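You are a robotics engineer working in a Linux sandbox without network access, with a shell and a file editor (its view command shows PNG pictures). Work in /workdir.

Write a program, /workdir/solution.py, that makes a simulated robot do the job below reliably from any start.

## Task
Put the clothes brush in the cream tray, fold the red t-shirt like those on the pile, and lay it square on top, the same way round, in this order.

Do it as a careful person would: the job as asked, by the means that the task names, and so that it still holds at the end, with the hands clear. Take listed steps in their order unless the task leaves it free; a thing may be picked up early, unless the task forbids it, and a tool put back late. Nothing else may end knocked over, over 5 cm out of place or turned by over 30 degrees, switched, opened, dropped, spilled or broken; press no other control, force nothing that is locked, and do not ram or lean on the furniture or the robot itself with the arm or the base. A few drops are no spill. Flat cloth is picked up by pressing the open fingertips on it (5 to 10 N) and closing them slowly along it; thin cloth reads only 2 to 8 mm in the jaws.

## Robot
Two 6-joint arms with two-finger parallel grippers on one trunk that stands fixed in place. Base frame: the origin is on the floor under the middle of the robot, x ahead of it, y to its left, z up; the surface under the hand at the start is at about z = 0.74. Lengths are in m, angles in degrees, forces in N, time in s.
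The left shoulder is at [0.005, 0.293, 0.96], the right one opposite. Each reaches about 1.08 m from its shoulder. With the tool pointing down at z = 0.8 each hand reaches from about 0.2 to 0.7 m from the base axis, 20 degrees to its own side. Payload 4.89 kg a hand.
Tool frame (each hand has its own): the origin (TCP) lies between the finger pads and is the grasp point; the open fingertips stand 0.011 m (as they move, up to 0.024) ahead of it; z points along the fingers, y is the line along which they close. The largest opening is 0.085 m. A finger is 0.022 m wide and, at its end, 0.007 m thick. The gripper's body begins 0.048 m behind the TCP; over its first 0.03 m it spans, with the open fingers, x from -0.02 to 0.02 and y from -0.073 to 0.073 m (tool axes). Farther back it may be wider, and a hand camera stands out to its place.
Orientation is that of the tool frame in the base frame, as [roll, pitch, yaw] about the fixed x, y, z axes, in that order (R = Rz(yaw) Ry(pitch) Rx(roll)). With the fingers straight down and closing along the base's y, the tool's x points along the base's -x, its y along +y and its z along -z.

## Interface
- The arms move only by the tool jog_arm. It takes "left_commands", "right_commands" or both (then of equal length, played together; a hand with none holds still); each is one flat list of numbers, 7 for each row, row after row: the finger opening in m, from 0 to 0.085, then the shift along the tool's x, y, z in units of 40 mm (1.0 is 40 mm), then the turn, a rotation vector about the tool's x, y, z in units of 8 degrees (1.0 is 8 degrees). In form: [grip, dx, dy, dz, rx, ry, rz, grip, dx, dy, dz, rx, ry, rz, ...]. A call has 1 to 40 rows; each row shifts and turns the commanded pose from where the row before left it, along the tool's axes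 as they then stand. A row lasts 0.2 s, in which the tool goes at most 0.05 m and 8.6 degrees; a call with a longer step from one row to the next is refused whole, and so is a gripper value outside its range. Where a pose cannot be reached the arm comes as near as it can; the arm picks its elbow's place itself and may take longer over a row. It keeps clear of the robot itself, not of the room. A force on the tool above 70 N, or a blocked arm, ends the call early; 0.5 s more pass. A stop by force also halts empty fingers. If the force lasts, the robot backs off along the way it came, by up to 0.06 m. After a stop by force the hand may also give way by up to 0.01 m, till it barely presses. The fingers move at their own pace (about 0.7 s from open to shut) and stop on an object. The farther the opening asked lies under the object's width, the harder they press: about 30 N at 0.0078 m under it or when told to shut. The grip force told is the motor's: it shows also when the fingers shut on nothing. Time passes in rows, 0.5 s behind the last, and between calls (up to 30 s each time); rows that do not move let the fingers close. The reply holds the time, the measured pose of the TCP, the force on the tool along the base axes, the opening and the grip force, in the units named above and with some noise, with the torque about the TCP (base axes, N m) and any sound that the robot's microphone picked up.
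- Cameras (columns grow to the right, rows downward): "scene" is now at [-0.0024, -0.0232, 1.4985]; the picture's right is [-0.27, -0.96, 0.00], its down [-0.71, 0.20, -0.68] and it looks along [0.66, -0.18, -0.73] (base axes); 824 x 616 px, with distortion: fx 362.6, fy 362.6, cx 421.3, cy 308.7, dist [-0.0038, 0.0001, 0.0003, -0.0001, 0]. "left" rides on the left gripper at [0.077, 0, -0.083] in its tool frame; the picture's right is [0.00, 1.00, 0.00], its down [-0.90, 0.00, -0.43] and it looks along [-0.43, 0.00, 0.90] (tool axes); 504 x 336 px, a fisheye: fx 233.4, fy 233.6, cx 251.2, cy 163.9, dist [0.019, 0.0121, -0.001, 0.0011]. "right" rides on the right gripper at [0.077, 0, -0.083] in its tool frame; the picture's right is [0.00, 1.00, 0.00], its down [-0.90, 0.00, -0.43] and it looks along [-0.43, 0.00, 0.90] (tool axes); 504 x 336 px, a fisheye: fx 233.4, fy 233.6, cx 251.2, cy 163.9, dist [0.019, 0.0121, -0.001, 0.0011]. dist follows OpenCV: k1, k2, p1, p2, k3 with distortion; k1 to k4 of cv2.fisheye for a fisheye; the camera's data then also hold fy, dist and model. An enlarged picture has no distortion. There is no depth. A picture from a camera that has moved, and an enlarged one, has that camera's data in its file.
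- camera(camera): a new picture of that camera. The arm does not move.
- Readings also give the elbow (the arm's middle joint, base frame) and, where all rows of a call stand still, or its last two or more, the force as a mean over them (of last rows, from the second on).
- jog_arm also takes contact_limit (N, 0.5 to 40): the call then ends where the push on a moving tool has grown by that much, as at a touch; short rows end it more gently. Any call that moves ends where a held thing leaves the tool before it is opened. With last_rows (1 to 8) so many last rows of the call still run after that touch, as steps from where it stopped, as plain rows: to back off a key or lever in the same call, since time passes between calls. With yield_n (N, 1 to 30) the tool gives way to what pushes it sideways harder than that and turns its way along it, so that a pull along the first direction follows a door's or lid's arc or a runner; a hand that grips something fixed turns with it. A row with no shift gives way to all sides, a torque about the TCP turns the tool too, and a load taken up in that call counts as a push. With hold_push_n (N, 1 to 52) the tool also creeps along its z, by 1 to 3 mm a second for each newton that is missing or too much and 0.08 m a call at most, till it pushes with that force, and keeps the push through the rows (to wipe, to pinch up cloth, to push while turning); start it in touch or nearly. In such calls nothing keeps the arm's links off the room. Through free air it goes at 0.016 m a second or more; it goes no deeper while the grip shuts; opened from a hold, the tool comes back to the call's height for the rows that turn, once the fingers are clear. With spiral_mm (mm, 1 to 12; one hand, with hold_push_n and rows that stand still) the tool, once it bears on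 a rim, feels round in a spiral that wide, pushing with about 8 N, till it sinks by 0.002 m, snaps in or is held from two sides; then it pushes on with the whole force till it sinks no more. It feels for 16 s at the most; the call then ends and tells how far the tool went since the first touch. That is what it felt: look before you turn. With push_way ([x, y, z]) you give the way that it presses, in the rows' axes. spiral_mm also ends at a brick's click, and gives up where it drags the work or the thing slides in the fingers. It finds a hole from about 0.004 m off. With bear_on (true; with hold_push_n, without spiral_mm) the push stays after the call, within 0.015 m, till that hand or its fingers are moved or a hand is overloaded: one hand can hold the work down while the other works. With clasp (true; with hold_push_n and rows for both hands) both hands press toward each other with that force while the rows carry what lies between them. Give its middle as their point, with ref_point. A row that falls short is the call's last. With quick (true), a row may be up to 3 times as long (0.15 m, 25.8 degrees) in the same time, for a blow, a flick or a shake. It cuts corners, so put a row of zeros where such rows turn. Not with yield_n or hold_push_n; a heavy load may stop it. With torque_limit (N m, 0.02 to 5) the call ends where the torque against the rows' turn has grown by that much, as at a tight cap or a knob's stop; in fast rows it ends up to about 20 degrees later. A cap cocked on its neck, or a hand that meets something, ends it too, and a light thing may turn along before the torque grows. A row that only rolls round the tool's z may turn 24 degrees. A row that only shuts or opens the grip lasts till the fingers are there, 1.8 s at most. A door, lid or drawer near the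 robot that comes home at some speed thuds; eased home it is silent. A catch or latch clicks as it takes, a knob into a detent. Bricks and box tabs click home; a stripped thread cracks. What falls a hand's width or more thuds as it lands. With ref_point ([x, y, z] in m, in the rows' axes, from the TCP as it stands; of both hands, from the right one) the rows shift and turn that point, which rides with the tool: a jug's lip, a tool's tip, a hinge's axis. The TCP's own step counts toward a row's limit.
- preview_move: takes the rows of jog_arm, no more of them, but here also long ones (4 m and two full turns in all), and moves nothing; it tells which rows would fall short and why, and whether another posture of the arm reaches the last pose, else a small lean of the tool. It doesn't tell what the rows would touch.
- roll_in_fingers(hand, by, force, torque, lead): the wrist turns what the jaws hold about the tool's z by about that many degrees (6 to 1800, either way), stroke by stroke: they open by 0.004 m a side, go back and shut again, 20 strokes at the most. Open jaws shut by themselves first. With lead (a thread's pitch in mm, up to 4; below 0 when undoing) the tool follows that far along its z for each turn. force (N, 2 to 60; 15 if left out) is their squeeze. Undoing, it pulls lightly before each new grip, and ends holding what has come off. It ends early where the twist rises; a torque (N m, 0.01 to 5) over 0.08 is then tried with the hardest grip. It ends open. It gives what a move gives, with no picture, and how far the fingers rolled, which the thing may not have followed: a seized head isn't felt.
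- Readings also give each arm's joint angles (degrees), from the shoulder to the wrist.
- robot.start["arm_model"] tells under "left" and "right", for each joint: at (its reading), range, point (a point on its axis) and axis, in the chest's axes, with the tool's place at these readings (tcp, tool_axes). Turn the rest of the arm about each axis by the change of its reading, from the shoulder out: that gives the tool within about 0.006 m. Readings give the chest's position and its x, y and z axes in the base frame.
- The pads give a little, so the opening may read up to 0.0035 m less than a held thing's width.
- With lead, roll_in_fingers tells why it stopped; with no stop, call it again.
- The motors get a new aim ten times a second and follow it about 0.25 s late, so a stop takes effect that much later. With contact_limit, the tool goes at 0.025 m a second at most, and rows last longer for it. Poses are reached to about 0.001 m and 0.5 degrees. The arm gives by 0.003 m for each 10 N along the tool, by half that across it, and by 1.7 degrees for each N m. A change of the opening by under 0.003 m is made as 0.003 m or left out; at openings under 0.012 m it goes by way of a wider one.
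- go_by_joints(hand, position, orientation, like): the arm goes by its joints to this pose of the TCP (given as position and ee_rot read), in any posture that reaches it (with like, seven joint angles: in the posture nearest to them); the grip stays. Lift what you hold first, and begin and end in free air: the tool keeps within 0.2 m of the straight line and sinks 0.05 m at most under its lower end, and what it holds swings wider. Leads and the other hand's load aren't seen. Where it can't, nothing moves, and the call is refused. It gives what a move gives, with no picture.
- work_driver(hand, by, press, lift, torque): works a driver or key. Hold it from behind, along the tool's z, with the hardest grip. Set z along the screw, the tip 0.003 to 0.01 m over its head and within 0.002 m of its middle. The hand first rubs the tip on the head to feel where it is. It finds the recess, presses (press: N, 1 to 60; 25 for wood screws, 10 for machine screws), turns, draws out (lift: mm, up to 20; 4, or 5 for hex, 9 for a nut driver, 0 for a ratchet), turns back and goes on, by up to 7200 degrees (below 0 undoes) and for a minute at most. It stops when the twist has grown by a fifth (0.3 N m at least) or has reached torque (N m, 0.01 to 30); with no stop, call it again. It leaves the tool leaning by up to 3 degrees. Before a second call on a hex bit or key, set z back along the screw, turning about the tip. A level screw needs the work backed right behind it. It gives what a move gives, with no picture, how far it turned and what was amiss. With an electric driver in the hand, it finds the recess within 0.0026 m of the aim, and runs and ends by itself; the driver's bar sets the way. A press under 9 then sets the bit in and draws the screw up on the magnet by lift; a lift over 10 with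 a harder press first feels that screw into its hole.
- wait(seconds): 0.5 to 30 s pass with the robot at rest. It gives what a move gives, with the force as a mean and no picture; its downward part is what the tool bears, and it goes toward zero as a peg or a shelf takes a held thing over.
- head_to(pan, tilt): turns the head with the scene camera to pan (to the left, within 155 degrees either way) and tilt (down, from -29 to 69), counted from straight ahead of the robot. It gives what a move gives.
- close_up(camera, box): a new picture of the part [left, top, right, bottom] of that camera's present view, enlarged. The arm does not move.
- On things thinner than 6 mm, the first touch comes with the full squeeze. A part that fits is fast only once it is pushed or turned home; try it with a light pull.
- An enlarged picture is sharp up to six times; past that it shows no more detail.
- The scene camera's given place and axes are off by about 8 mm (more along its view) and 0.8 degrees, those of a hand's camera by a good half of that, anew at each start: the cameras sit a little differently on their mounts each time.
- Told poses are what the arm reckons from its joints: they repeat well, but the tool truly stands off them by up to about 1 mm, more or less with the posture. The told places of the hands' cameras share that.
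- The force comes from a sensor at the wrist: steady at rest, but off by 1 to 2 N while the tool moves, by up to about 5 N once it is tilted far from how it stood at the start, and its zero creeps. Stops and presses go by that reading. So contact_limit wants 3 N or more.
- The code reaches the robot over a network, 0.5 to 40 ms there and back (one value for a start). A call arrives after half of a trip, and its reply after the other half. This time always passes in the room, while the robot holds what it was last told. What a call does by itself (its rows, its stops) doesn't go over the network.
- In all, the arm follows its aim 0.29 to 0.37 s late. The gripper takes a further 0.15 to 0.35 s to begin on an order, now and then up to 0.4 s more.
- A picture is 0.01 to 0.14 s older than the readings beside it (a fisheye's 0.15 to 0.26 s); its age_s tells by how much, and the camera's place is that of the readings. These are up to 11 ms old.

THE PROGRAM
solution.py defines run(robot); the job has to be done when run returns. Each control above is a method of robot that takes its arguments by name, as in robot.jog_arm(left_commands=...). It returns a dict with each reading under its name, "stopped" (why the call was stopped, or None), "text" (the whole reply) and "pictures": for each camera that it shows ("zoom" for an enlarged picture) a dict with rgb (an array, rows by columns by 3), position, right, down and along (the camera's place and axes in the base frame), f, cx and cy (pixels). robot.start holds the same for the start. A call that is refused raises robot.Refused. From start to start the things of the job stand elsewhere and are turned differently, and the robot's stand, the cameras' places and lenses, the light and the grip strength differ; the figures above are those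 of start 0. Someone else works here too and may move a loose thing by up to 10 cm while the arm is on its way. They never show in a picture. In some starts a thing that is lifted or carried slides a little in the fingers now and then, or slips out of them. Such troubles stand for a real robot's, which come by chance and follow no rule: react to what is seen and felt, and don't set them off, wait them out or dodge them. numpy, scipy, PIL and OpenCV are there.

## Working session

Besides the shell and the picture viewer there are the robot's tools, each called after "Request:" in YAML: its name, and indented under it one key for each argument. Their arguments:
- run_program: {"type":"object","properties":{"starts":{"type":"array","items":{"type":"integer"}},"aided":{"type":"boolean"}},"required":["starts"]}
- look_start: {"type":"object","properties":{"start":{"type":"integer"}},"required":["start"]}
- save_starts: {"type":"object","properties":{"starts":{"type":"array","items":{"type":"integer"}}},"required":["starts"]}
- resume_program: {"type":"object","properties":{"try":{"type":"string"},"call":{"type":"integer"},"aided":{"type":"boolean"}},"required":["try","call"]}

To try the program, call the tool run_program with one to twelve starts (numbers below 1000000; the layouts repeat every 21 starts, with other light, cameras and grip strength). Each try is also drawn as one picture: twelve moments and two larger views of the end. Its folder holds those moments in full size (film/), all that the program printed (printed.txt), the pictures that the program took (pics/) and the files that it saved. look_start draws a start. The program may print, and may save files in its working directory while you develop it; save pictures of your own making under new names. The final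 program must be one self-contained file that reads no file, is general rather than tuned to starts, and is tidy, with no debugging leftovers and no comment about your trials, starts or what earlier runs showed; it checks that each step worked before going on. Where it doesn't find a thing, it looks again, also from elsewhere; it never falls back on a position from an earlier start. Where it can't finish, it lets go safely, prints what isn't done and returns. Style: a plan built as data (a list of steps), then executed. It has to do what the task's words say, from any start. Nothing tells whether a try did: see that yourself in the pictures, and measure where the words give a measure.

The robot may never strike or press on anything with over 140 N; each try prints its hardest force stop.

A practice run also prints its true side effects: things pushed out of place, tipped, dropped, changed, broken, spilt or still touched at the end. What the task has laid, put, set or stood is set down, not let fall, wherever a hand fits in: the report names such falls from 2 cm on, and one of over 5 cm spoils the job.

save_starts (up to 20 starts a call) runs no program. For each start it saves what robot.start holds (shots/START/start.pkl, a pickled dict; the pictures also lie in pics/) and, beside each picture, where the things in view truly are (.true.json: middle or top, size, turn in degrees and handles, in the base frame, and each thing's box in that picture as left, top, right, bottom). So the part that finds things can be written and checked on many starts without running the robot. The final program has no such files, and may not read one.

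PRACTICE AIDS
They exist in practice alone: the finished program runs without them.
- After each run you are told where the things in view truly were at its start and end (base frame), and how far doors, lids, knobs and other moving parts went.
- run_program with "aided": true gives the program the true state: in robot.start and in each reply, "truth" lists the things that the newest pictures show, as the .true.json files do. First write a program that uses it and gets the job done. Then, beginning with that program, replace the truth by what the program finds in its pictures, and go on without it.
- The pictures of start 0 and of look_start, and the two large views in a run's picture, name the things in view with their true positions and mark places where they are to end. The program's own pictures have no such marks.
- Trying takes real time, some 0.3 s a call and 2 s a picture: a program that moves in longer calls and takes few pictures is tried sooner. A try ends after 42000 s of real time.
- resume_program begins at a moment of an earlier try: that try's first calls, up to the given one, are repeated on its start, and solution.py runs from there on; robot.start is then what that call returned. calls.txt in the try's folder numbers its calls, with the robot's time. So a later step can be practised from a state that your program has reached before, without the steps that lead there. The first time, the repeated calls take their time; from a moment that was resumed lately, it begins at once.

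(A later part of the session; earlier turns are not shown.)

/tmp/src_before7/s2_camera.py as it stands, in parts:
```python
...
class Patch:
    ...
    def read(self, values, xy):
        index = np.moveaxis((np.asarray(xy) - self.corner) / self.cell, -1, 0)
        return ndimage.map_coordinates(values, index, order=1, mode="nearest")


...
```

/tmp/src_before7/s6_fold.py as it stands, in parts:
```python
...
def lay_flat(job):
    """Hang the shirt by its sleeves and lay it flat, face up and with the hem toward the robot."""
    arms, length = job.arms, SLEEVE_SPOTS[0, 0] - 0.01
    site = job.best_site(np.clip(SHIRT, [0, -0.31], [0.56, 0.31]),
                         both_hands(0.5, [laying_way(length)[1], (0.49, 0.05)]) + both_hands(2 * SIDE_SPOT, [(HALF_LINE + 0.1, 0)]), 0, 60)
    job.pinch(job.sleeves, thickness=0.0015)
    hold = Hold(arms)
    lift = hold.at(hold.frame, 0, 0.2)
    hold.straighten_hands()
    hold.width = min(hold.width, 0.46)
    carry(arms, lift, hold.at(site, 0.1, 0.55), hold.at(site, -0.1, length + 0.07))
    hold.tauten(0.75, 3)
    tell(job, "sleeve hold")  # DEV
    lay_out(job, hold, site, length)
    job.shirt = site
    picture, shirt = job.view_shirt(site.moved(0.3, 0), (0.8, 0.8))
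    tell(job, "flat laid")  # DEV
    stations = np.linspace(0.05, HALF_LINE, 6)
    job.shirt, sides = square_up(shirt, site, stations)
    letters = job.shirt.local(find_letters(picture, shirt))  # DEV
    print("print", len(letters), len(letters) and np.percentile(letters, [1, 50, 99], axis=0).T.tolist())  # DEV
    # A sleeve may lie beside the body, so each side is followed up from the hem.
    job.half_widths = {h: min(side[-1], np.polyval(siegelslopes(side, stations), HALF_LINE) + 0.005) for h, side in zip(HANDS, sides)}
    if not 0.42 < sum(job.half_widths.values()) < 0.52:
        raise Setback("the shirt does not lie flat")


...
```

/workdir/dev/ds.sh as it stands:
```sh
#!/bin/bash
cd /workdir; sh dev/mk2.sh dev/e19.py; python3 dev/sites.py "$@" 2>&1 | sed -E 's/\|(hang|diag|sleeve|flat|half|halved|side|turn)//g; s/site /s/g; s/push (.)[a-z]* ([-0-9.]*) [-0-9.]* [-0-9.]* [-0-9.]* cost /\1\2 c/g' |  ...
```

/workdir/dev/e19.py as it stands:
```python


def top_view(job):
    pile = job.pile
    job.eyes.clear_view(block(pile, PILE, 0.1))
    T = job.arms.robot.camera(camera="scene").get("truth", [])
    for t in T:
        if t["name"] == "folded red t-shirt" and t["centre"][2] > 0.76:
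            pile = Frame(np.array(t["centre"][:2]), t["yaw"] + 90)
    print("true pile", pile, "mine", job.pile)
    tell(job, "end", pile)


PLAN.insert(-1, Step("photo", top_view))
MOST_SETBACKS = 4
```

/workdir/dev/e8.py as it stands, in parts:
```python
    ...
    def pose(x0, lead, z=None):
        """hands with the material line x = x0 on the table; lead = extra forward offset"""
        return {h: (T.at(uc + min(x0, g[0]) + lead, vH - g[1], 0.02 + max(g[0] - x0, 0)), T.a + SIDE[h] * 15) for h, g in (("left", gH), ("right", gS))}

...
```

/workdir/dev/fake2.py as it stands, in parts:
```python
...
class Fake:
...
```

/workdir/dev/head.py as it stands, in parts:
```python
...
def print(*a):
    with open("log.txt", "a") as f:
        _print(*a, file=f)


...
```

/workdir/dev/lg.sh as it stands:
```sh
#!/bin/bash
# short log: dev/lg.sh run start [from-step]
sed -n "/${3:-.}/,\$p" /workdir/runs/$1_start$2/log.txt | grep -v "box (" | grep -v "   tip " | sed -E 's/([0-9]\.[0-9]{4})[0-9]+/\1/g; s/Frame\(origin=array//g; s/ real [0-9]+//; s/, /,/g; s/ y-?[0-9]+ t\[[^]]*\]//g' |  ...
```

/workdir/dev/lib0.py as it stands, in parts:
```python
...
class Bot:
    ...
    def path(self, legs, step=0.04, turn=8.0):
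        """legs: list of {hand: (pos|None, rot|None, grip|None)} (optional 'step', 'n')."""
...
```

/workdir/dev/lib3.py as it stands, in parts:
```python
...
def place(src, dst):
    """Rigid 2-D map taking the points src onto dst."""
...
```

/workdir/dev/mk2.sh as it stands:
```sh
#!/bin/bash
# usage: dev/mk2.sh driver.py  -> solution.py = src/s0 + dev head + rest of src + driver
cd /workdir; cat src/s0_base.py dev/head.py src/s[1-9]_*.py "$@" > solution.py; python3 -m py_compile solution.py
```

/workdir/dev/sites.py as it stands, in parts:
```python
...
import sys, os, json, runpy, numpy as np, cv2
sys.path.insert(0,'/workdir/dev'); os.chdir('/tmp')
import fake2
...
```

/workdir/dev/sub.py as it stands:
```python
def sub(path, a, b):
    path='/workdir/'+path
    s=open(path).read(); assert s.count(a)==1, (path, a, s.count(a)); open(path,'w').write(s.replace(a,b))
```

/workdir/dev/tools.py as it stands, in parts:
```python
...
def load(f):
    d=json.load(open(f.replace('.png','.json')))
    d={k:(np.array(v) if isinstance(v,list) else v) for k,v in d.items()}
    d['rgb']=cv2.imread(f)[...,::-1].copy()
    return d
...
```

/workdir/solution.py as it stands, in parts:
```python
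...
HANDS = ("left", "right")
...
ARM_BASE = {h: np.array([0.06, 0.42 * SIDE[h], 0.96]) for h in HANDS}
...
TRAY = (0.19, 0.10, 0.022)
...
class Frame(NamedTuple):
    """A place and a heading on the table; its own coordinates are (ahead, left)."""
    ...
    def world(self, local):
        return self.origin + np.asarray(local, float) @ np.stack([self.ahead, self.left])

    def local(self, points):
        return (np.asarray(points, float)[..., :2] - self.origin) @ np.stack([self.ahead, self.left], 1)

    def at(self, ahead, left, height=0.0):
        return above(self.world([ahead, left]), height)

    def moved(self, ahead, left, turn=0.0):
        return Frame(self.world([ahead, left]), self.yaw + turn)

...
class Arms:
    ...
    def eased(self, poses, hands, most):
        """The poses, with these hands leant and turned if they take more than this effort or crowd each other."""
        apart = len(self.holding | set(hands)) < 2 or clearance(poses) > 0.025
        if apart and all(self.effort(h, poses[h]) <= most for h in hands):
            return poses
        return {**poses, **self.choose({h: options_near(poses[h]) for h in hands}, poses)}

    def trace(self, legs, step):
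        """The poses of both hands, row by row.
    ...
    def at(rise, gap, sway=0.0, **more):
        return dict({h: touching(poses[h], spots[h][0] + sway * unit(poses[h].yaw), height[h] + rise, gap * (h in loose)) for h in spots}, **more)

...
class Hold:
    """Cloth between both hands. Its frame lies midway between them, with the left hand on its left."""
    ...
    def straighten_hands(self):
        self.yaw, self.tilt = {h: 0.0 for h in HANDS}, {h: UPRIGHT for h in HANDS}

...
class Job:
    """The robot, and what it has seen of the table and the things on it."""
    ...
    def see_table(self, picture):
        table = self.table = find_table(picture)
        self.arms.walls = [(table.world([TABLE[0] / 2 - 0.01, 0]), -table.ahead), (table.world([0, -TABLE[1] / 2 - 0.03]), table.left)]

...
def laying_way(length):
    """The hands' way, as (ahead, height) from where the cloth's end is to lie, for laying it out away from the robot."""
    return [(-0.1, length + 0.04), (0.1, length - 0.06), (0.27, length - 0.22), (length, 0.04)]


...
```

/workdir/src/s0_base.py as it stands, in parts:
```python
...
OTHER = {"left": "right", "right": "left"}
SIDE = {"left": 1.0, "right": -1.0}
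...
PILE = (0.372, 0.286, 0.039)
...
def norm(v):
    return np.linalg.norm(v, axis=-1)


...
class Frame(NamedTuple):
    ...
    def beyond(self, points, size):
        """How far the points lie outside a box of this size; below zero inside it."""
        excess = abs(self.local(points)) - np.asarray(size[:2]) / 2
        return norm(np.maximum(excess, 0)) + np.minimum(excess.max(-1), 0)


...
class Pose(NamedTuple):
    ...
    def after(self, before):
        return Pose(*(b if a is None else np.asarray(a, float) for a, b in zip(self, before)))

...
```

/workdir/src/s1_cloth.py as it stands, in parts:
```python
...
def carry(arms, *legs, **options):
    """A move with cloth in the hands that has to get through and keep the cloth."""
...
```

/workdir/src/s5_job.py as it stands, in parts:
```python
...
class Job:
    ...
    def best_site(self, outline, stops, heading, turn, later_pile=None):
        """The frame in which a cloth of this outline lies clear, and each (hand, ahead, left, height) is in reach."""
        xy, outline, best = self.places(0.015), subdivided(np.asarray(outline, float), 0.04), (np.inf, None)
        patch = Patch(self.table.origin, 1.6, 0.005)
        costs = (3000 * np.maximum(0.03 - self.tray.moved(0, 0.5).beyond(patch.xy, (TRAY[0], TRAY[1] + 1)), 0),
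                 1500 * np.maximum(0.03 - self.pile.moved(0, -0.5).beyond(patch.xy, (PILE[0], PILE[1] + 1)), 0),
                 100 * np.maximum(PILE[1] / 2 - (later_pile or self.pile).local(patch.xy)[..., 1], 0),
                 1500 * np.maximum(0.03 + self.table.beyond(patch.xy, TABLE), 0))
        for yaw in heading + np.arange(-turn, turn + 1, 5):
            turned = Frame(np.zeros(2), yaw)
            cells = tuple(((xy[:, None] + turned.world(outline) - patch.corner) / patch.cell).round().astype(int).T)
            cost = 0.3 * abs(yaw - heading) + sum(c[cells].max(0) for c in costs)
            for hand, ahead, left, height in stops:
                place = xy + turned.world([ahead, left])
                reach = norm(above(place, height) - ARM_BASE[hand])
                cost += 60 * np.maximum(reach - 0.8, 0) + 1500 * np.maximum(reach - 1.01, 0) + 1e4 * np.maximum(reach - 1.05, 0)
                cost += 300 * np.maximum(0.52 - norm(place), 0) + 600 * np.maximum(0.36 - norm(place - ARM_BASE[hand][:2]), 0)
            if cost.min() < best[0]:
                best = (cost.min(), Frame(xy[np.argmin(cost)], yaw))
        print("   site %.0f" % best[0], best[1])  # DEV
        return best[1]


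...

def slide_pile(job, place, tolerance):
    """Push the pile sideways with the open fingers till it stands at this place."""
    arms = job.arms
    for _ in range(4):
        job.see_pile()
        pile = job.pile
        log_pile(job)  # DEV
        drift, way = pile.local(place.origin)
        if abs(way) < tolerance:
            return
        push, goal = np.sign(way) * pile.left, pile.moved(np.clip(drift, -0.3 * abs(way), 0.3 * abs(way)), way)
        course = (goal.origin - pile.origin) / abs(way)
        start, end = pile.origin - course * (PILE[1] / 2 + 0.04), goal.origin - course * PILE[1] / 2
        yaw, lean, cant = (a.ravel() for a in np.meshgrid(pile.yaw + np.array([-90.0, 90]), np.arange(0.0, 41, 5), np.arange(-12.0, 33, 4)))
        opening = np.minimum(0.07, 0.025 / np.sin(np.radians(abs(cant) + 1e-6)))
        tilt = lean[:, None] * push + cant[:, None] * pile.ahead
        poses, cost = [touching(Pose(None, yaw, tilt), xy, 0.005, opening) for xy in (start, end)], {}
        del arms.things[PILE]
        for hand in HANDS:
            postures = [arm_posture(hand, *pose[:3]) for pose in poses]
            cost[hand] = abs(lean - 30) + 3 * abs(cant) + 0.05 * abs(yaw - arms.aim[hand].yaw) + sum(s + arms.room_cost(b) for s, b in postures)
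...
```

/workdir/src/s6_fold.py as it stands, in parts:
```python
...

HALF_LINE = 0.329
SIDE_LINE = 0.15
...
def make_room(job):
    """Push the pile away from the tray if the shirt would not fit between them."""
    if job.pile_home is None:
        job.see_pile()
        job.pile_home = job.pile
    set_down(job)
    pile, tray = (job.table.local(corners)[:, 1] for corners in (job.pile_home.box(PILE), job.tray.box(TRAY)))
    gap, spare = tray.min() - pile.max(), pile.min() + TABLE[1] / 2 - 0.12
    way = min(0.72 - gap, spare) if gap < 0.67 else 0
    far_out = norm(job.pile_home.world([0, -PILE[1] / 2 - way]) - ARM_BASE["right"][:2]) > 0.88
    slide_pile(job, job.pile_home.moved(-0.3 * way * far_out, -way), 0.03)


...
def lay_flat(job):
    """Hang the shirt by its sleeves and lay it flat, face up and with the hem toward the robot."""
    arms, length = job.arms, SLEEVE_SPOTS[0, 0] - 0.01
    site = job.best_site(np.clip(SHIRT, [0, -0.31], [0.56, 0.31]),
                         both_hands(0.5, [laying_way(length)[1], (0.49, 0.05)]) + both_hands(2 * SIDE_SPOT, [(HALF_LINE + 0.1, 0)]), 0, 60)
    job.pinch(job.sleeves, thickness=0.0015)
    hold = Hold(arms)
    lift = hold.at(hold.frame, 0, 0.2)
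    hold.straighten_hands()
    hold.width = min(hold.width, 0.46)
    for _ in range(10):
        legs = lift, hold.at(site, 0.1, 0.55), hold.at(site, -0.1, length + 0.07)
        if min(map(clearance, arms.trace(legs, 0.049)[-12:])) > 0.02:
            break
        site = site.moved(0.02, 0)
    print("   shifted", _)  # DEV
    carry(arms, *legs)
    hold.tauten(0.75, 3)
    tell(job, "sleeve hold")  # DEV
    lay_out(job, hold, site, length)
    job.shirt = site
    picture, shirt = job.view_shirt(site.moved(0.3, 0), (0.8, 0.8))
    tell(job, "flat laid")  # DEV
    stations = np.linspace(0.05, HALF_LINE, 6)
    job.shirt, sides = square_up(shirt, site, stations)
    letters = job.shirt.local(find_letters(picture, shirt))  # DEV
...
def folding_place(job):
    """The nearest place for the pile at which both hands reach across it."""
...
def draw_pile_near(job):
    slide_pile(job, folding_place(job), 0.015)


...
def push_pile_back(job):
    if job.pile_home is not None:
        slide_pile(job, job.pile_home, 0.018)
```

View /tmp/m.png

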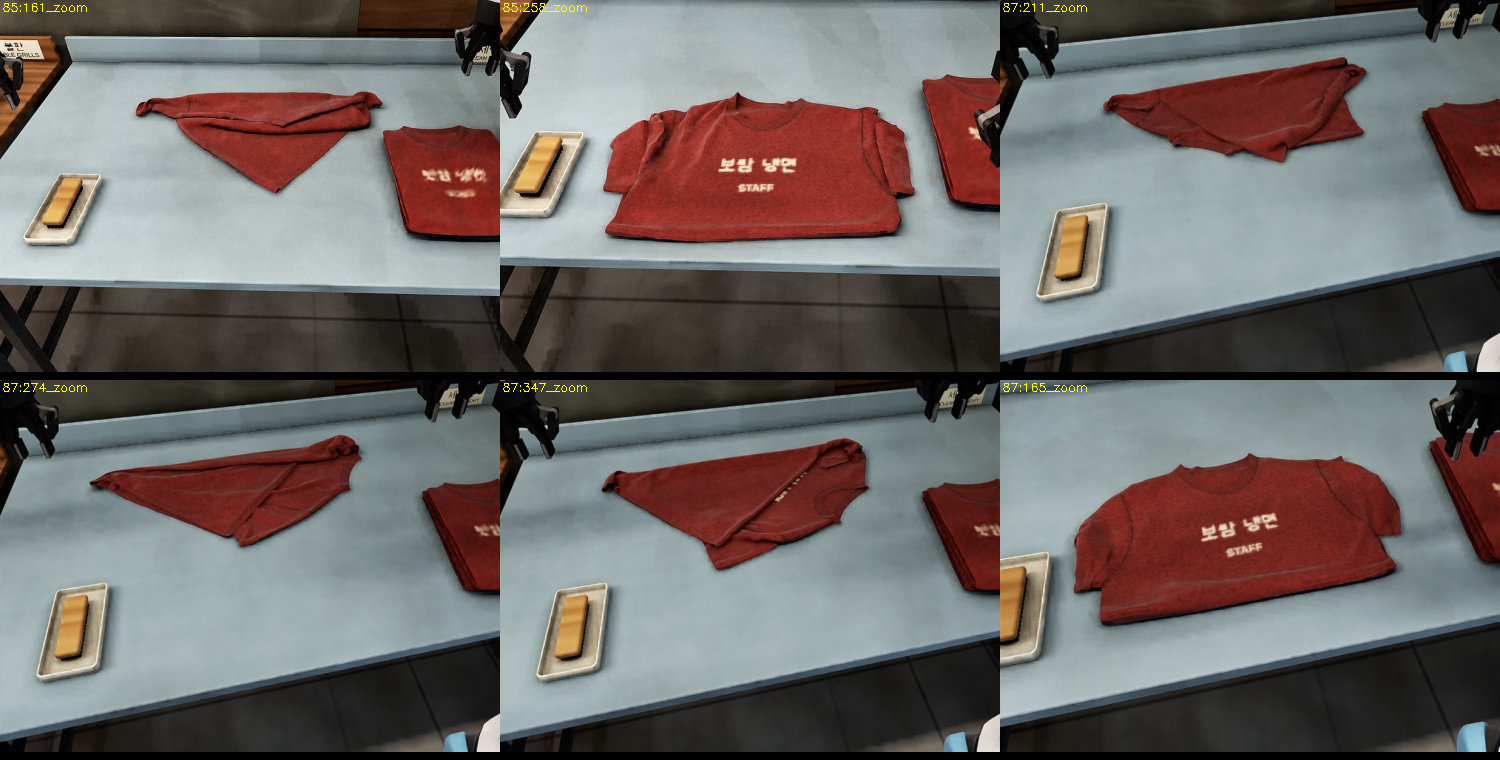

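```bash
cd /workdir && cat > /tmp/dh.py <<'E'
import re,glob,sys,numpy as np
for f in sorted(glob.glob('/workdir/data/03[457]/*/log.txt')):
    t=open(f).read()
    for m in re.finditer(r'taut (\S+)[^\n]*\ndiag hold t \S+ real \d+ \| l (\[.*?\]).*?\| r (\[.*?\])[^\n]*\n\s+truth (\[\[.*?\]\])(.*?)(?=== fold_in_half|Could not)(.{0,75})',t,re.S):
        l,r,P=(np.array(eval(m[k])) for k in (2,3,4))
        o=[]
        for p in (l,r):
            d=np.linalg.norm(P-p,axis=1); o.append('%d:%.3f'%(d.argmin(),d.min()))
        ft=re.search(r'fit (\S+) shift (\S+)',m[5])
        print(*f.split('/')[-3:-1],m[1],*o,ft and ft[1],ft and ft[2],m[6].split('\n')[0].split(':')[-1][:28] if m[6][0]=='C' else 'ok')
E
python3 /tmp/dh.py | sed 's/0\././g' | sort -k3 | cut -c2-
```

```text
34 54 .642 3:.120 1:.044 .027 -.100 ok
35 82 .664 3:.030 2:.026 .044 -.142  a sleeve lies under other c
35 75 .671 3:.012 1:.059 .026 -.040  a sleeve lies under other c
35 63 .671 3:.028 1:.073 .049 -.206  a move was cut short (out o
37 85 .674 3:.025 1:.016 .047 -.141  a sleeve lies under other c
35 63 .689 3:.025 1:.026 .019 -.057 ok
37 87 .689 3:.026 2:.026 .040 -.070 ok
37 87 .696 0:.028 2:.035 .037 -.124  a sleeve lies under other c
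37 84 .697 3:.030 1:.072 .024 -.046 ok
37 87 .704 1:.016 3:.062 .027 -.080  the fingers do not get hold
34 51 .704 3:.026 1:.068 .022 -.046 ok
37 87 .705 3:.031 1:.022 .032 -.116  a sleeve lies under other c
34 47 .713 3:.028 1:.071 .030 -.104  the shirt does not lie flat
35 75 .713 3:.033 1:.031 .027 -.090 ok
34 47 .719 3:.032 1:.047 .020 -.062 ok
34 47 .729 3:.128 1:.029 .027 -.076  the shirt's near edge is no
37 88 .730 3:.021 1:.030 .017 -.019 ok
37 84 .732 3:.024 1:.035 .021 -.047 ok
37 95 .733 3:.028 1:.038 .029 -.103 ok
35 75 .733 3:.117 1:.029 .022 -.058 ok
35 68 .735 0:.039 2:.029 .021 -.073 ok
35 71 .739 3:.029 1:.029 .021 -.061 ok
34 55 .742 3:.029 1:.036 .020 -.070 ok
34 48 .743 3:.035 1:.021 .019 -.046 ok
34 45 .744 3:.029 1:.039 .024 -.082 ok
37 85 .744 4:.184 1:.036 .021 -.067 ok
34 48 .745 0:.036 2:.028 .031 -.104 ok
35 64 .746 3:.112 1:.035 .020 -.059 ok
35 65 .747 0:.038 2:.024 .018 -.079 ok
35 64 .748 3:.029 1:.037 .023 -.075 ok
37 85 .749 0:.026 2:.035 .029 -.078 ok
35 63 .749 3:.026 1:.028 .039 -.090 ok
37 90 .749 3:.031 1:.044 .017 -.037 ok
37 96 .751 3:.029 1:.033 .020 -.066 ok
35 71 .753 3:.030 1:.035 .018 -.043 ok
35 65 .759 3:.019 1:.031 .015 -.062 ok
34 51 .759 3:.026 1:.024 .023 -.069 ok
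34 48 .760 3:.029 1:.022 .023 -.069 ok
35 82 .762 3:.025 1:.026 .017 -.057 ok
37 91 .762 3:.064 1:.026 .017 -.059  a move with the shirt was c
37 98 .763 3:.029 1:.043 .016 -.046 ok
34 46 .765 3:.026 1:.034 .022 -.068 ok
37 91 .767 4:.169 1:.082 .020 -.054  the shirt does not lie flat
35 66 .769 3:.028 1:.028 .018 -.053 ok
35 68 .776 3:.029 1:.020 .018 -.047 ok
37 91 .778 3:.019 1:.036 .020 -.057  a move with the shirt was c
35 65 .781 3:.018 1:.031 .021 -.065 ok
37 93 .785 3:.029 1:.034 .022 -.059 ok
35 69 .796 3:.027 1:.017 .022 -.063 ok
```

View /workdir/runs/037_start91/film.png

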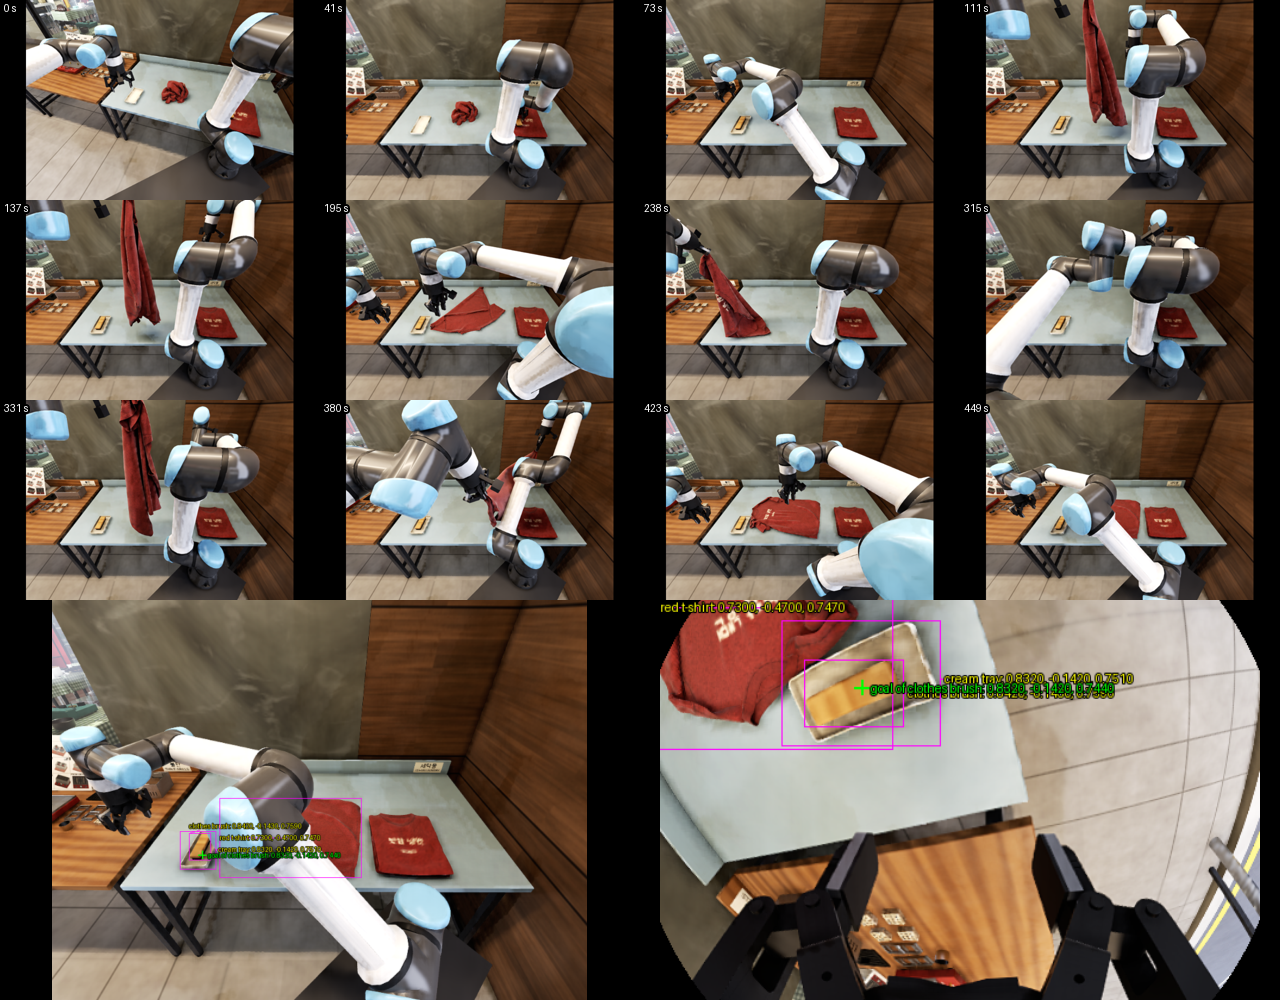

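```bash
cd /workdir && W=330 sh dev/lg.sh 037 91 "== open_out" | grep "STOPPED\|site\|^failed\|shifted\|^==\|^sleeve hold\|^diag hold\|Could\|squared" | head -60; sh dev/ds.sh 7
```

```text
== open_out 73.1
   site 11 ([ 0.614,-0.356]),yaw=-101.75)
   site 167 ([ 0.538,-0.329]),yaw=43.25)
   site 89 ([ 0.398,-0.666]),yaw=15)
STOPPED 129.6 None ['left hand out of reach,approached as far as the arm can: row 14 (row 14: the arm would meet the other arm; short by 0.012 m and 2.0 degrees)','right hand out of reach,approached as far as the arm can: row 14 (row 14: the arm would meet the other arm; short by 0.025 m and 1.0 degrees)']
Could not open the shirt out: a move with the shirt was cut short (out of reach).
failed t 129.6 | l [0.365,-0.326,1.287] F[-0.9,0.4,-0.6] o0.0038 g12.6 | r [0.452,-0.841,1.176] F[0.0,0.7,-0.7] o0.0032 g9.2
== open_out 133.9
   site 167 ([ 0.538,-0.329]),yaw=43.25)
   site 11 ([ 0.614,-0.356]),yaw=-101.75)
   site 89 ([ 0.398,-0.666]),yaw=15)
diag hold t 182.1 | l [0.248,-0.29,1.277] F[-0.5,-2.0,-1.0] o0.0045 g11.0 | r [0.444,-1.043,1.278] F[-0.2,3.1,-1.0] o0.0038 g10.2
== lay_flat 195.1
   site 54 ([ 0.434,-0.738]),yaw=40)
   shifted 4
sleeve hold t 215.3 | l [0.262,-0.507,1.375] F[-0.8,-0.2,-1.7] o0.0035 g12.7 | r [0.553,-0.872,1.38] F[-2.8,4.9,-4.6] o0.0035 g42.9
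STOPPED 216.8 None ['right hand out of reach,approached as far as the arm can: row 1 (row 1: the arm would meet the other arm; short by 0.004 m and 6.0 degrees)']
Could not lay the shirt flat: a move with the shirt was cut short (out of reach).
failed t 216.8 | l [0.262,-0.507,1.375] F[-1.4,-0.1,-1.5] o0.0035 g12.1 | r [0.552,-0.873,1.38] F[-2.9,4.7,-4.5] o0.0035 g43.0
STOPPED 222.1 None ['left hand out of reach,approached as far as the arm can: row 1 (row 1: the arm would meet the other arm; short by 0.002 m and 7.0 degrees)']
== open_out 226.1
   site 167 ([ 0.538,-0.329]),yaw=43.25)
   site 11 ([ 0.614,-0.356]),yaw=-101.75)
   site 89 ([ 0.398,-0.666]),yaw=15)
diag hold t 281.4 | l [0.251,-0.302,1.278] F[-0.7,-1.6,-0.9] o0.0038 g13.4 | r [0.443,-1.039,1.28] F[0.0,2.2,-1.5] o0.0026 g29.8
== lay_flat 294.5
   site 54 ([ 0.434,-0.738]),yaw=40)
   shifted 4
sleeve hold t 316.1 | l [0.264,-0.506,1.377] F[-2.2,0.1,-1.2] o0.0048 g27.8 | r [0.545,-0.869,1.38] F[-1.9,3.6,-4.3] o0.0035 g11.9
STOPPED 317.4 None ['right hand out of reach,approached as far as the arm can: row 1 (row 1: the arm would meet the other arm; short by 0.01 m and 3.0 degrees)']
Could not lay the shirt flat: a move with the shirt was cut short (out of reach).
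failed t 317.4 | l [0.269,-0.522,1.348] F[-2.3,0.4,-1.1] o0.0048 g27.7 | r [0.545,-0.875,1.362] F[-1.8,3.3,-4.0] o0.0035 g11.5
STOPPED 323.0 None ['left hand out of reach,approached as far as the arm can: row 1 (row 1: the arm would meet the other arm; short by 0.002 m and 7.0 degrees)']
== open_out 327.1
   site 167 ([ 0.538,-0.329]),yaw=43.25)
   site 11 ([ 0.614,-0.356]),yaw=-101.75)
   site 89 ([ 0.398,-0.666]),yaw=15)
diag hold t 379.7 | l [0.25,-0.299,1.277] F[-0.9,-1.4,-1.4] o0.0035 g42.8 | r [0.444,-1.042,1.278] F[0.0,2.1,-0.9] o0.0019 g42.4
== lay_flat 392.8
   site 54 ([ 0.434,-0.738]),yaw=40)
   shifted 0
sleeve hold t 410.0 | l [0.226,-0.511,1.376] F[0.2,-2.9,-1.0] o0.0064 g15.1 | r [0.448,-0.798,1.39] F[-3.6,5.4,-3.3] o0.0038 g13.6
   squared ([ 0.471,-0.7  ]),yaw=39.8209) edge [ 0.006  0.003  0.    -0.001 -0.002  0.    -0.001  0.     0.001  0.006] sides [[0.2370,0.231,0.225,0.222,0.216,0.2040],[0.223,0.231,0.23,0.222,0.2080,0.214]]
Could not lay the shirt flat: the shirt does not lie flat.
failed t 422.7 | l [0.718,0.04,1.02] F[-0.6,0.3,-0.1] o0.0403 g0.1 | r [0.414,-0.358,1.14] F[0.9,-0.3,-0.3] o0.0397 g0.2
== push_pile_back 426.7
7 t 212 r-0.069 c2|s12|s170|s103|s55|!!{'arms': 1}|s120|r0.359 c19|ov-0.09,0.27|r-0.290 c4 {}
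```

View /tmp/m.png

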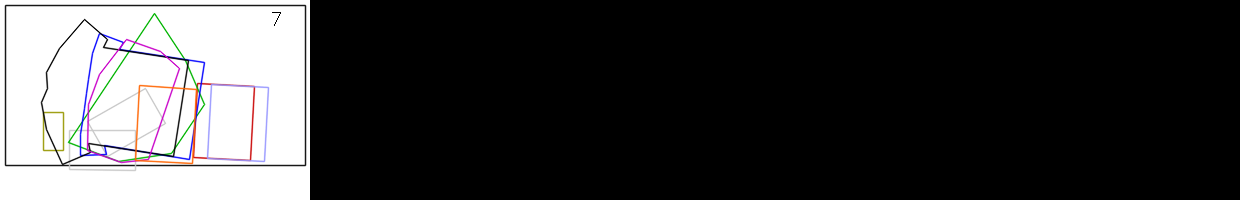

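```bash
cd /workdir
cat > /tmp/ed.py <<'E'
import sys; sys.path.insert(0,'/workdir/dev')
from sub import sub
sub('src/s5_job.py','''def slide_pile(job, place, tolerance):
    """Push the pile sideways with the open fingers till it stands at this place."""''','''def slide_pile(job, place, too_left, too_right):
    """Push the pile sideways with the open fingers till it stands at this place, or no farther off it than so."""''')
sub('src/s5_job.py','if abs(way) < tolerance:','if -too_left < way < too_right:')
sub('src/s5_job.py','goal.origin - course * PILE[1] / 2','goal.origin - course * (PILE[1] / 2 + 0.005)')
sub('src/s6_fold.py','-way), 0.03)','-way), 0.03, 0.05)')
sub('src/s6_fold.py','folding_place(job), 0.015)','folding_place(job), 0.05, 0.012)')
sub('src/s6_fold.py','job.pile_home, 0.018)','job.pile_home, 0.018, 0.018)')
sub('src/s6_fold.py','HALF_LINE = 0.329','HALF_LINE = 0.322')
E
python3 /tmp/ed.py; cat dev/sites.py; sed -n 1,200p dev/fake2.py
```

```text
"""Dry run of the cloth stages with ideal perception; draws the sites."""
import sys, os, json, runpy, numpy as np, cv2
sys.path.insert(0,'/workdir/dev'); os.chdir('/tmp')
import fake2
G={}; exec(open('/workdir/solution.py').read(),G)
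globals().update({k:G[k] for k in ('Frame','unit','HANDS','PILE','TRAY','TABLE','SIDE')})
Ls=json.load(open('/workdir/dev/layouts.json')); ims=[]
for i in sys.argv[1:]:
    L=Ls[i]; open('log.txt','w').close()
    r=fake2.Fake(int(i)); job=G['Job'](r); job.passes=2
    job.see_table(job.eyes.wide)
    job.tray=Frame(np.array(L['tray'][:2]),L['a']); job.pile=job.pile_home=Frame(np.array(L['pile']),L['pile_yaw'])
    im=np.full((200,310,3),255,np.uint8)
    def draw(P,c):
        q=job.table.local(P); cv2.polylines(im,[np.int32(np.c_[155-q[:,1]*200,85-q[:,0]*200])],True,c,1,cv2.LINE_AA)
    draw(job.table.box(TABLE),(0,0,0)); draw(job.tray.box(TRAY),(0,150,150)); draw(job.pile.box(PILE),(0,0,200))
    sites=[]; cols=[(200,200,200),(200,200,200),(0,180,0),(255,0,0),(200,0,200)]
    bs=job.best_site
    def best(outline,*a):
        s=bs(outline,*a); draw(s.world(outline),cols[len(sites)]); sites.append(s); return s
    job.best_site=best
    class S: points=np.zeros((1,2))
    G['tell']=lambda job,tag='',f=None: G['print']('--',tag,job.arms.reply['time'])
    G['hang_length']=lambda *a:[0.6,0.78][len(sites)-1]
    job.shirt_in=lambda *a:S
    def take(job):
        p=G['truth'](r.start,'red t-shirt')['centre']; job.arms.move({'right':G['Pose']([p[0],p[1],1.04],20.,np.zeros(2),0.)}); job.arms.holding={'right'}
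    G['take_up']=take
    G['find_tip']=lambda *a:(sites[-1].origin,sites[-1].yaw)
    G['find_sleeves']=lambda s,line,w:{'left':(line.world([-.12,.35]),line.yaw-75),'right':(line.world([-.44,0]),line.yaw)}
    G['square_up']=lambda s,f,st:(f,np.full((2,len(st)),.24))
    G['follow']=lambda s,f,o:f; S.patch=G['Patch']((0,0),.1,.01); S.depths=np.ones((20,20)); G['find_letters']=lambda *a:job.shirt.world(np.zeros((200,2)))
    S.extent=staticmethod(lambda *a:np.full(13,.363))
    def taut(self,most,f):
        self.width=0.75 if most>0.8 else 0.5 if most>0.7 else most-0.02
    G['Hold'].tauten=taut
    job.seek=lambda *a,**k:job.pile
    try:
        job.arms.things[TRAY]=job.tray; G['make_room'](job); draw(job.pile.box(PILE),(255,150,150))
        for st in ('open_out','lay_flat','fold_in_half','check_halved','draw_pile_near','fold_onto_pile','pat_down'):
            G[st](job)
            if st=='lay_flat': draw(job.shirt.world(G['SHIRT']),(0,0,0))
        draw(job.pile.box(PILE),(0,100,255)); ov=sites[-1].local(job.pile.box(PILE))[[0,3],1].round(2); G['print']('-- ov%.2f,%.2f'%tuple(ov)); G['push_pile_back'](job)
    finally:
        T=open('log.txt').read().split('\n')
        out=[]; n={}
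        for l in T:
            if '!!' in l: k=l.split()[1]; n[k]=n.get(k,0)+1
            elif l.startswith('--') or l.startswith('push') or 'site' in l:
                if n: out.append('!!'+str(n)); n={}
                out.append(' '.join(l.split()[:2]) if 'site' in l else l.split()[1] if l.startswith('--') else l)
        print(i,'t',round(r.t),'|'.join(out),n)
        open('log%s.txt'%i,'w').write('\n'.join(T))
    cv2.putText(im,i,(270,25),0,0.6,(0,0,0),1); ims.append(im[...,::-1])
import tools; tools.save('/tmp/m.png',ims,4)
"""Kinematics-only stand-in for catching errors before a slow run."""
import sys, os, pickle, json, runpy, time, numpy as np
from scipy.spatial.transform import Rotation as Rot
G={}
exec(''.join(open('/workdir/dev/lib%d.py'%i).read() for i in range(5)),G)
class Refused(Exception): pass
class Fake:
    Refused=Refused
    def __init__(s,i):
        s.start=pickle.load(open(f'/workdir/shots/{i}/start.pkl','rb'))
        T={}
        for c in ['scene','left','right']:
            for t in json.load(open(f'/workdir/shots/{i}/pics/000_{c}.true.json'))['things']: T[t['name']]=t
        s.start['truth']=list(T.values()); s.st=dict(s.start); s.t=0
    def log(s,*a):
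        with open('log.txt','a') as f: print(*a,file=f)
    def jog_arm(s,contact_limit=None,**kw):
        st=dict(s.st); st['stopped']=None
        tr={h:[(np.array(st[h+'_position']),Rot.from_euler('xyz',st[h+'_ee_rot'],degrees=True))] for h in ('left','right')}
        for h in ('left','right'):
            c=kw.get(h+'_commands')
            if c is None: continue
            c=np.array(c).reshape(-1,7); assert 1<=len(c)<=40
            if contact_limit and contact_limit<5: c=c[:max(1,len(c)//3)]; st['stopped']='the force on the tool changed'
            p=np.array(st[h+'_position']); R=Rot.from_euler('xyz',st[h+'_ee_rot'],degrees=True)
            for r in c:
                k=3 if kw.get('quick') else 1
                assert np.linalg.norm(r[1:4])*0.04<=0.05*k and np.linalg.norm(r[4:])*8<=8.6*k and 0<=r[0]<=0.085, r
                p=p+R.apply(r[1:4]*0.04); R=R*Rot.from_rotvec(np.radians(r[4:]*8))
                q=G['ik'](h,p,R); tr[h].append((p,R))
                if q is None or q[1]>0.812 or q[0][2]>160 or abs(q[0][5])>172: s.log('   !! reach',h,p.round(2),q)
            st[h+'_position']=p.tolist(); st[h+'_ee_rot']=R.as_euler('xyz',degrees=True).tolist(); st[h+'_opening']=max(0.005,round(float(r[0]),3)); n=len(c)
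            tipz=(p+R.apply([0,0,G['tip'](r[0])]))[2]-0.009*np.hypot(*R.apply([0,0,1.])[:2])
            st[h+'_wrist_force']=[0,0,round(max(0,(0.7435-tipz)*3300),1)]
        gs=[]
        for k in range(1,n+1):
            B=[G['body'](h,*tr[h][min(k,len(tr[h])-1)]) for h in tr]
            if B[0] is not None and B[1] is not None: gs.append((G['gap'](*B),k))
        if gs and min(gs)[0]<0.01: s.log('   !! arms',np.round(min(gs),3),'t',s.t,[tr[h][min(min(gs)[1],len(tr[h])-1)][0].round(2) for h in tr])
        s.t+=0.6+0.2*n; st['time']=round(s.t,1); s.st=st
        return st
    def camera(s,camera): return dict(s.start)
    def close_up(s,camera,box): return dict(s.start,pictures={'zoom':s.start['pictures'][camera]})
    def head_to(s,pan,tilt): s.t+=1.1; return s.st
    def wait(s,seconds): return s.st
if __name__=='__main__':
    os.chdir('/tmp')
    for i in sys.argv[1:]:
        open('log.txt','w').close()
        print('--- start',i)
        try: runpy.run_path('/workdir/solution.py')['run'](Fake(int(i)))
        finally: print(open('log.txt').read())
```

```bash
cd /workdir && sh dev/mk2.sh dev/e19.py && cat > dev/scan7.py <<'E'
import sys, os, json, numpy as np
sys.path.insert(0,'/workdir/dev'); os.chdir('/tmp')
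import fake2
G={}; exec(open('/workdir/solution.py').read(),G); P=print
globals().update({k:v for k,v in G.items() if k!='print'})
L=json.load(open('/workdir/dev/layouts.json'))['7']
r=fake2.Fake(7); job=Job(r); job.see_table(job.eyes.wide); T=job.table; arms=job.arms
job.tray=arms.things[TRAY]=Frame(np.array(L['tray'][:2]),L['a']); job.pile_home=Frame(np.array(L['pile']),L['pile_yaw']); job.pile=arms.things[PILE]=job.pile_home.moved(0,-.07)
arms.holding=set(HANDS)
def test(site,width,length):
    hold=Hold(arms); hold.straighten_hands(); hold.width=width
    arms.aim={h:p._replace(grip=0.) for h,p in hold.at(site,0.2,0.5).items()}
    arms.aim=arms.eased(arms.aim,HANDS,5)
    end=length
    while max(norm(pose.pos - ARM_BASE[h]) for h, pose in hold.at(site, end, 0.04).items()) > 1.04 and end > 0.3: end-=.01
    rows=arms.trace([hold.at(site,-.1,length+.07)]+[hold.at(site,*s) for s in laying_way(length)[:-1]+[(end,.04)]],0.045)
    return min(map(clearance,rows)),max(norm(p.tilt) for row in rows[:12] for p in row.values()),end,norm(site.world([-.1,width/2])-ARM_BASE['right'][:2])
if __name__=='__main__':
  P(T,T.local(job.tray.origin)+[.4,0],T.local(folding_place(job).origin)+[.4,0])
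  for width,length,yaws in ((.5,.585,(60,70,80)),(.75,.46,(45,57,70))):
    for y in yaws:
      P(width,y,*['%.2f:%.3f/%.0f/%.2f/%.2f'%(v0,*test(T.moved(-.37,v0,y).moved(0,-width/2),width,length)) for v0 in (-.15,-.1,-.05,0,.05,.1)])
E
python3 dev/scan7.py | sed 's/0\././g'
```

```text
Frame(origin=array([ .67 , -.677]), yaw=-41.25) [.169 .508] [ .201 -.055]
.5 60 -.15:.023/79/.34/.21 -.10:.030/84/.38/.21 -.05:.024/74/.40/.22 .00:.026/64/.58/.24 .05:.035/64/.58/.27 .10:.036/57/.58/.30
.5 70 -.15:.009/84/.57/.23 -.10:.012/80/.54/.22 -.05:.009/78/.51/.23 .00:.026/72/.48/.25 .05:.035/64/.45/.28 .10:.030/57/.41/.31
.5 80 -.15:-.079/91/.58/.24 -.10:-.062/88/.55/.24 -.05:-.041/79/.51/.25 .00:.021/79/.47/.26 .05:.036/74/.43/.29 .10:.035/66/.39/.32
.75 45 -.15:-.003/90/.46/.19 -.10:.033/73/.46/.19 -.05:.040/70/.46/.21 .00:.045/62/.46/.23 .05:.076/61/.46/.27 .10:.114/60/.46/.30
.75 57 -.15:.009/98/.46/.21 -.10:.016/68/.30/.21 -.05:.030/67/.30/.22 .00:.034/66/.30/.24 .05:.042/64/.30/.27 .10:.074/64/.30/.30
.75 70 -.15:-.004/103/.30/.23 -.10:.010/97/.30/.22 -.05:.036/77/.30/.23 .00:.035/77/.30/.25 .05:.035/71/.30/.28 .10:.037/76/.30/.31
```

```bash
cd /workdir && sh dev/ds.sh 0 1 2 3 4 5 6 7 8 9 10 11 12 13 14 15 16 17 18 19 > /tmp/before.txt; for i in $(seq 0 19); do grep site /tmp/log$i.txt | tail -3 | sed -E 's/.*array\(\[ *([^]]*)\]\), yaw=(.*)\)/\1,\2/' | tr '\n' '|'; echo; done > /tmp/sites_before.txt
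cat > /tmp/ed.py <<'E'
import sys; sys.path.insert(0,'/workdir/dev')
from sub import sub
sub('src/s5_job.py','''                cost += 300 * np.maximum(0.52 - norm(place), 0) + 600 * np.maximum(0.36 - norm(place - ARM_BASE[hand][:2]), 0)
''','''                for body, room, weight in ((np.zeros(2), 0.52, 300), (ARM_BASE[hand][:2], 0.36, 600), (ARM_BASE[OTHER[hand]][:2], 0.38 + ahead, 6000)):
                    cost += weight * np.maximum(room - norm(place - body), 0)
''')
E
cat /tmp/before.txt | cut -c1-150
```

```text
0 t 187 s0|s11|s30|s27|s62|r0.400 c33|ov0.06,0.03|r-0.400 c4 {}
1 t 179 s11|s7|s107|s54|s102|r0.100 c23|ov-0.22,-0.23|l-0.100 c3 {}
2 t 165 s6|s0|s24|s14|s34|ov-0.38,-0.30 {}
3 t 188 r-0.168 c4|s0|s6|s20|s23|s43|r0.288 c19|ov-0.11,-0.10|r-0.120 c4 {}
4 t 184 s8|s9|s42|s47|s55|r0.280 c36|ov-0.10,-0.08|r-0.280 c4 {}
5 t 165 s6|s0|s22|s13|s41|ov-0.40,-0.30 {}
6 t 187 r-0.151 c4|s12|s15|s39|s129|s118|r0.211 c24|ov-0.19,-0.16|l-0.060 c3 {}
7 t 212 r-0.069 c2|s12|s170|s103|s55|!!{'arms': 1}|s120|r0.359 c19|ov-0.09,0.27|r-0.290 c4 {}
8 t 188 r-0.079 c4|s1|s2|s17|s23|s37|r0.199 c14|ov-0.18,-0.18|l-0.120 c3 {}
9 t 179 s5|s3|s17|s31|s38|r0.130 c33|ov-0.31,-0.20|r-0.130 c4 {}
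10 t 187 r-0.096 c8|s7|s7|s22|s42|s53|r0.236 c29|ov-0.18,-0.13|r-0.140 c15 {}
11 t 191 r-0.079 c3|s15|s9|s103|s139|s139|r0.329 c103|ov0.04,-0.08|r-0.250 c4 {}
12 t 186 r-0.206 c4|s6|s0|s48|s23|s98|r0.206 c57|ov-0.08,-0.23 {}
13 t 188 r-0.122 c4|s2|s5|s18|s30|s40|r0.232 c23|ov-0.24,-0.14|r-0.110 c4 {}
14 t 182 r-0.199 c4|s0|s1|s17|s3|s30|r0.199 c13|ov-0.30,-0.21 {}
15 t 187 r-0.102 c4|s1|s0|s19|s17|s37|r0.202 c24|ov-0.16,-0.18|l-0.100 c3 {}
16 t 191 r-0.140 c4|s3|s6|s23|s33|s50|r0.320 c26|ov-0.06,-0.06|r-0.180 c4 {}
17 t 184 l-0.129 c4|s15|s4|s43|s84|s151|r0.129 c28|ov-0.21,-0.19 {}
18 t 181 s7|s8|s59|s46|s82|r0.170 c34|ov-0.14,-0.21|l-0.170 c3 {}
19 t 190 l-0.064 c4|s0|s0|s17|s4|s28|r0.134 c18|ov-0.26,-0.25|l-0.070 c3 {}
```

```bash
cd /workdir && cat > /tmp/ed.py <<'E'
import sys; sys.path.insert(0,'/workdir/dev')
from sub import sub
sub('src/s5_job.py','''                cost += 300 * np.maximum(0.52 - norm(place), 0) + 600 * np.maximum(0.36 - norm(place - ARM_BASE[hand][:2]), 0)
''','''                for body, room, weight in ((np.zeros(2), 0.52, 300), (ARM_BASE[hand][:2], 0.36, 600), (ARM_BASE[OTHER[hand]][:2], 0.27, 1e4)):
                    cost += weight * np.maximum(room - norm(place - body), 0)
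                if later_pile and not height:
                    cost += 5000 * np.maximum(0.06 - later_pile.beyond(place, PILE), 0)
''')
sub('src/s6_fold.py','[laying_way(length)[1], (0.49, 0.05)]','[laying_way(length)[0], (0.49, 0.05)]')
sub('src/s6_fold.py','''    for _ in range(10):
        legs = lift, hold.at(site, 0.1, 0.55), hold.at(site, -0.1, length + 0.07)
        if min(map(clearance, arms.trace(legs, 0.049)[-12:])) > 0.02:
            break
        site = site.moved(0.02, 0)
    print("   shifted", _)  # DEV
    carry(arms, *legs)
''','''    carry(arms, lift, hold.at(site, 0.1, 0.55), hold.at(site, -0.1, length + 0.07))
''')
sub('src/s6_fold.py','max(norm(pose.pos - ARM_BASE[h]) for h, pose in hold.at(site, end, 0.04).items()) > 1.04','max(norm(site.at(end, SIDE[h] * hold.width / 2, 0.04) - ARM_BASE[h]) for h in HANDS) > 1.04')
E
python3 /tmp/ed.py; cat > dev/cmp.sh <<'E'
cd /workdir; sh dev/ds.sh $(seq 0 19) > /tmp/after.txt; grep '!!\|Error' /tmp/after.txt
for i in $(seq 0 19); do grep site /tmp/log$i.txt | tail -3 | sed -E 's/.*array\(\[ *([^]]*)\]\), yaw=(.*)\)/\1,\2/' | tr '\n' '|'; echo; done > /tmp/sites_after.txt
python3 - <<'F'
import numpy as np
A,B=[[np.array([eval(x) for x in l.strip().split('|')[:3]]) for l in open('/tmp/sites_%s.txt'%n)] for n in ('before','after')]
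for i,(a,b) in enumerate(zip(A,B)):
    d=[(k,(b-a)[k].round(2).tolist()) for k in range(3) if abs(b-a)[k].max()>0]
    if d: print(i,d)
F
E
sh dev/cmp.sh
```

```text
7 t 198 r-0.069 c2|s12|s170|s183|s500|!!{'arms': 1}|s271|r0.359 c19|ov-0.19,0.14|r-0.290 c4 {}
0 [(1, [0.07, 0.0, 5.0])]
2 [(1, [0.12, -0.03, 0.0])]
3 [(1, [0.08, -0.0, 0.0])]
4 [(1, [0.01, 0.09, -5.0])]
5 [(1, [0.12, -0.0, 0.0])]
7 [(0, [-0.04, 0.05, -15.0]), (1, [0.08, 0.15, -20.0]), (2, [0.0, 0.14, -10.0])]
8 [(1, [0.1, -0.05, -5.0])]
9 [(1, [0.06, -0.1, 0.0])]
10 [(1, [0.02, -0.04, 0.0])]
12 [(1, [0.07, 0.09, -10.0])]
13 [(1, [0.06, 0.0, 0.0])]
14 [(1, [0.12, 0.0, 0.0])]
15 [(1, [0.12, -0.02, -5.0])]
16 [(1, [0.04, 0.0, -5.0])]
17 [(1, [0.01, -0.05, 5.0])]
18 [(1, [0.02, -0.11, 5.0])]
19 [(1, [0.14, 0.08, 0.0])]
```

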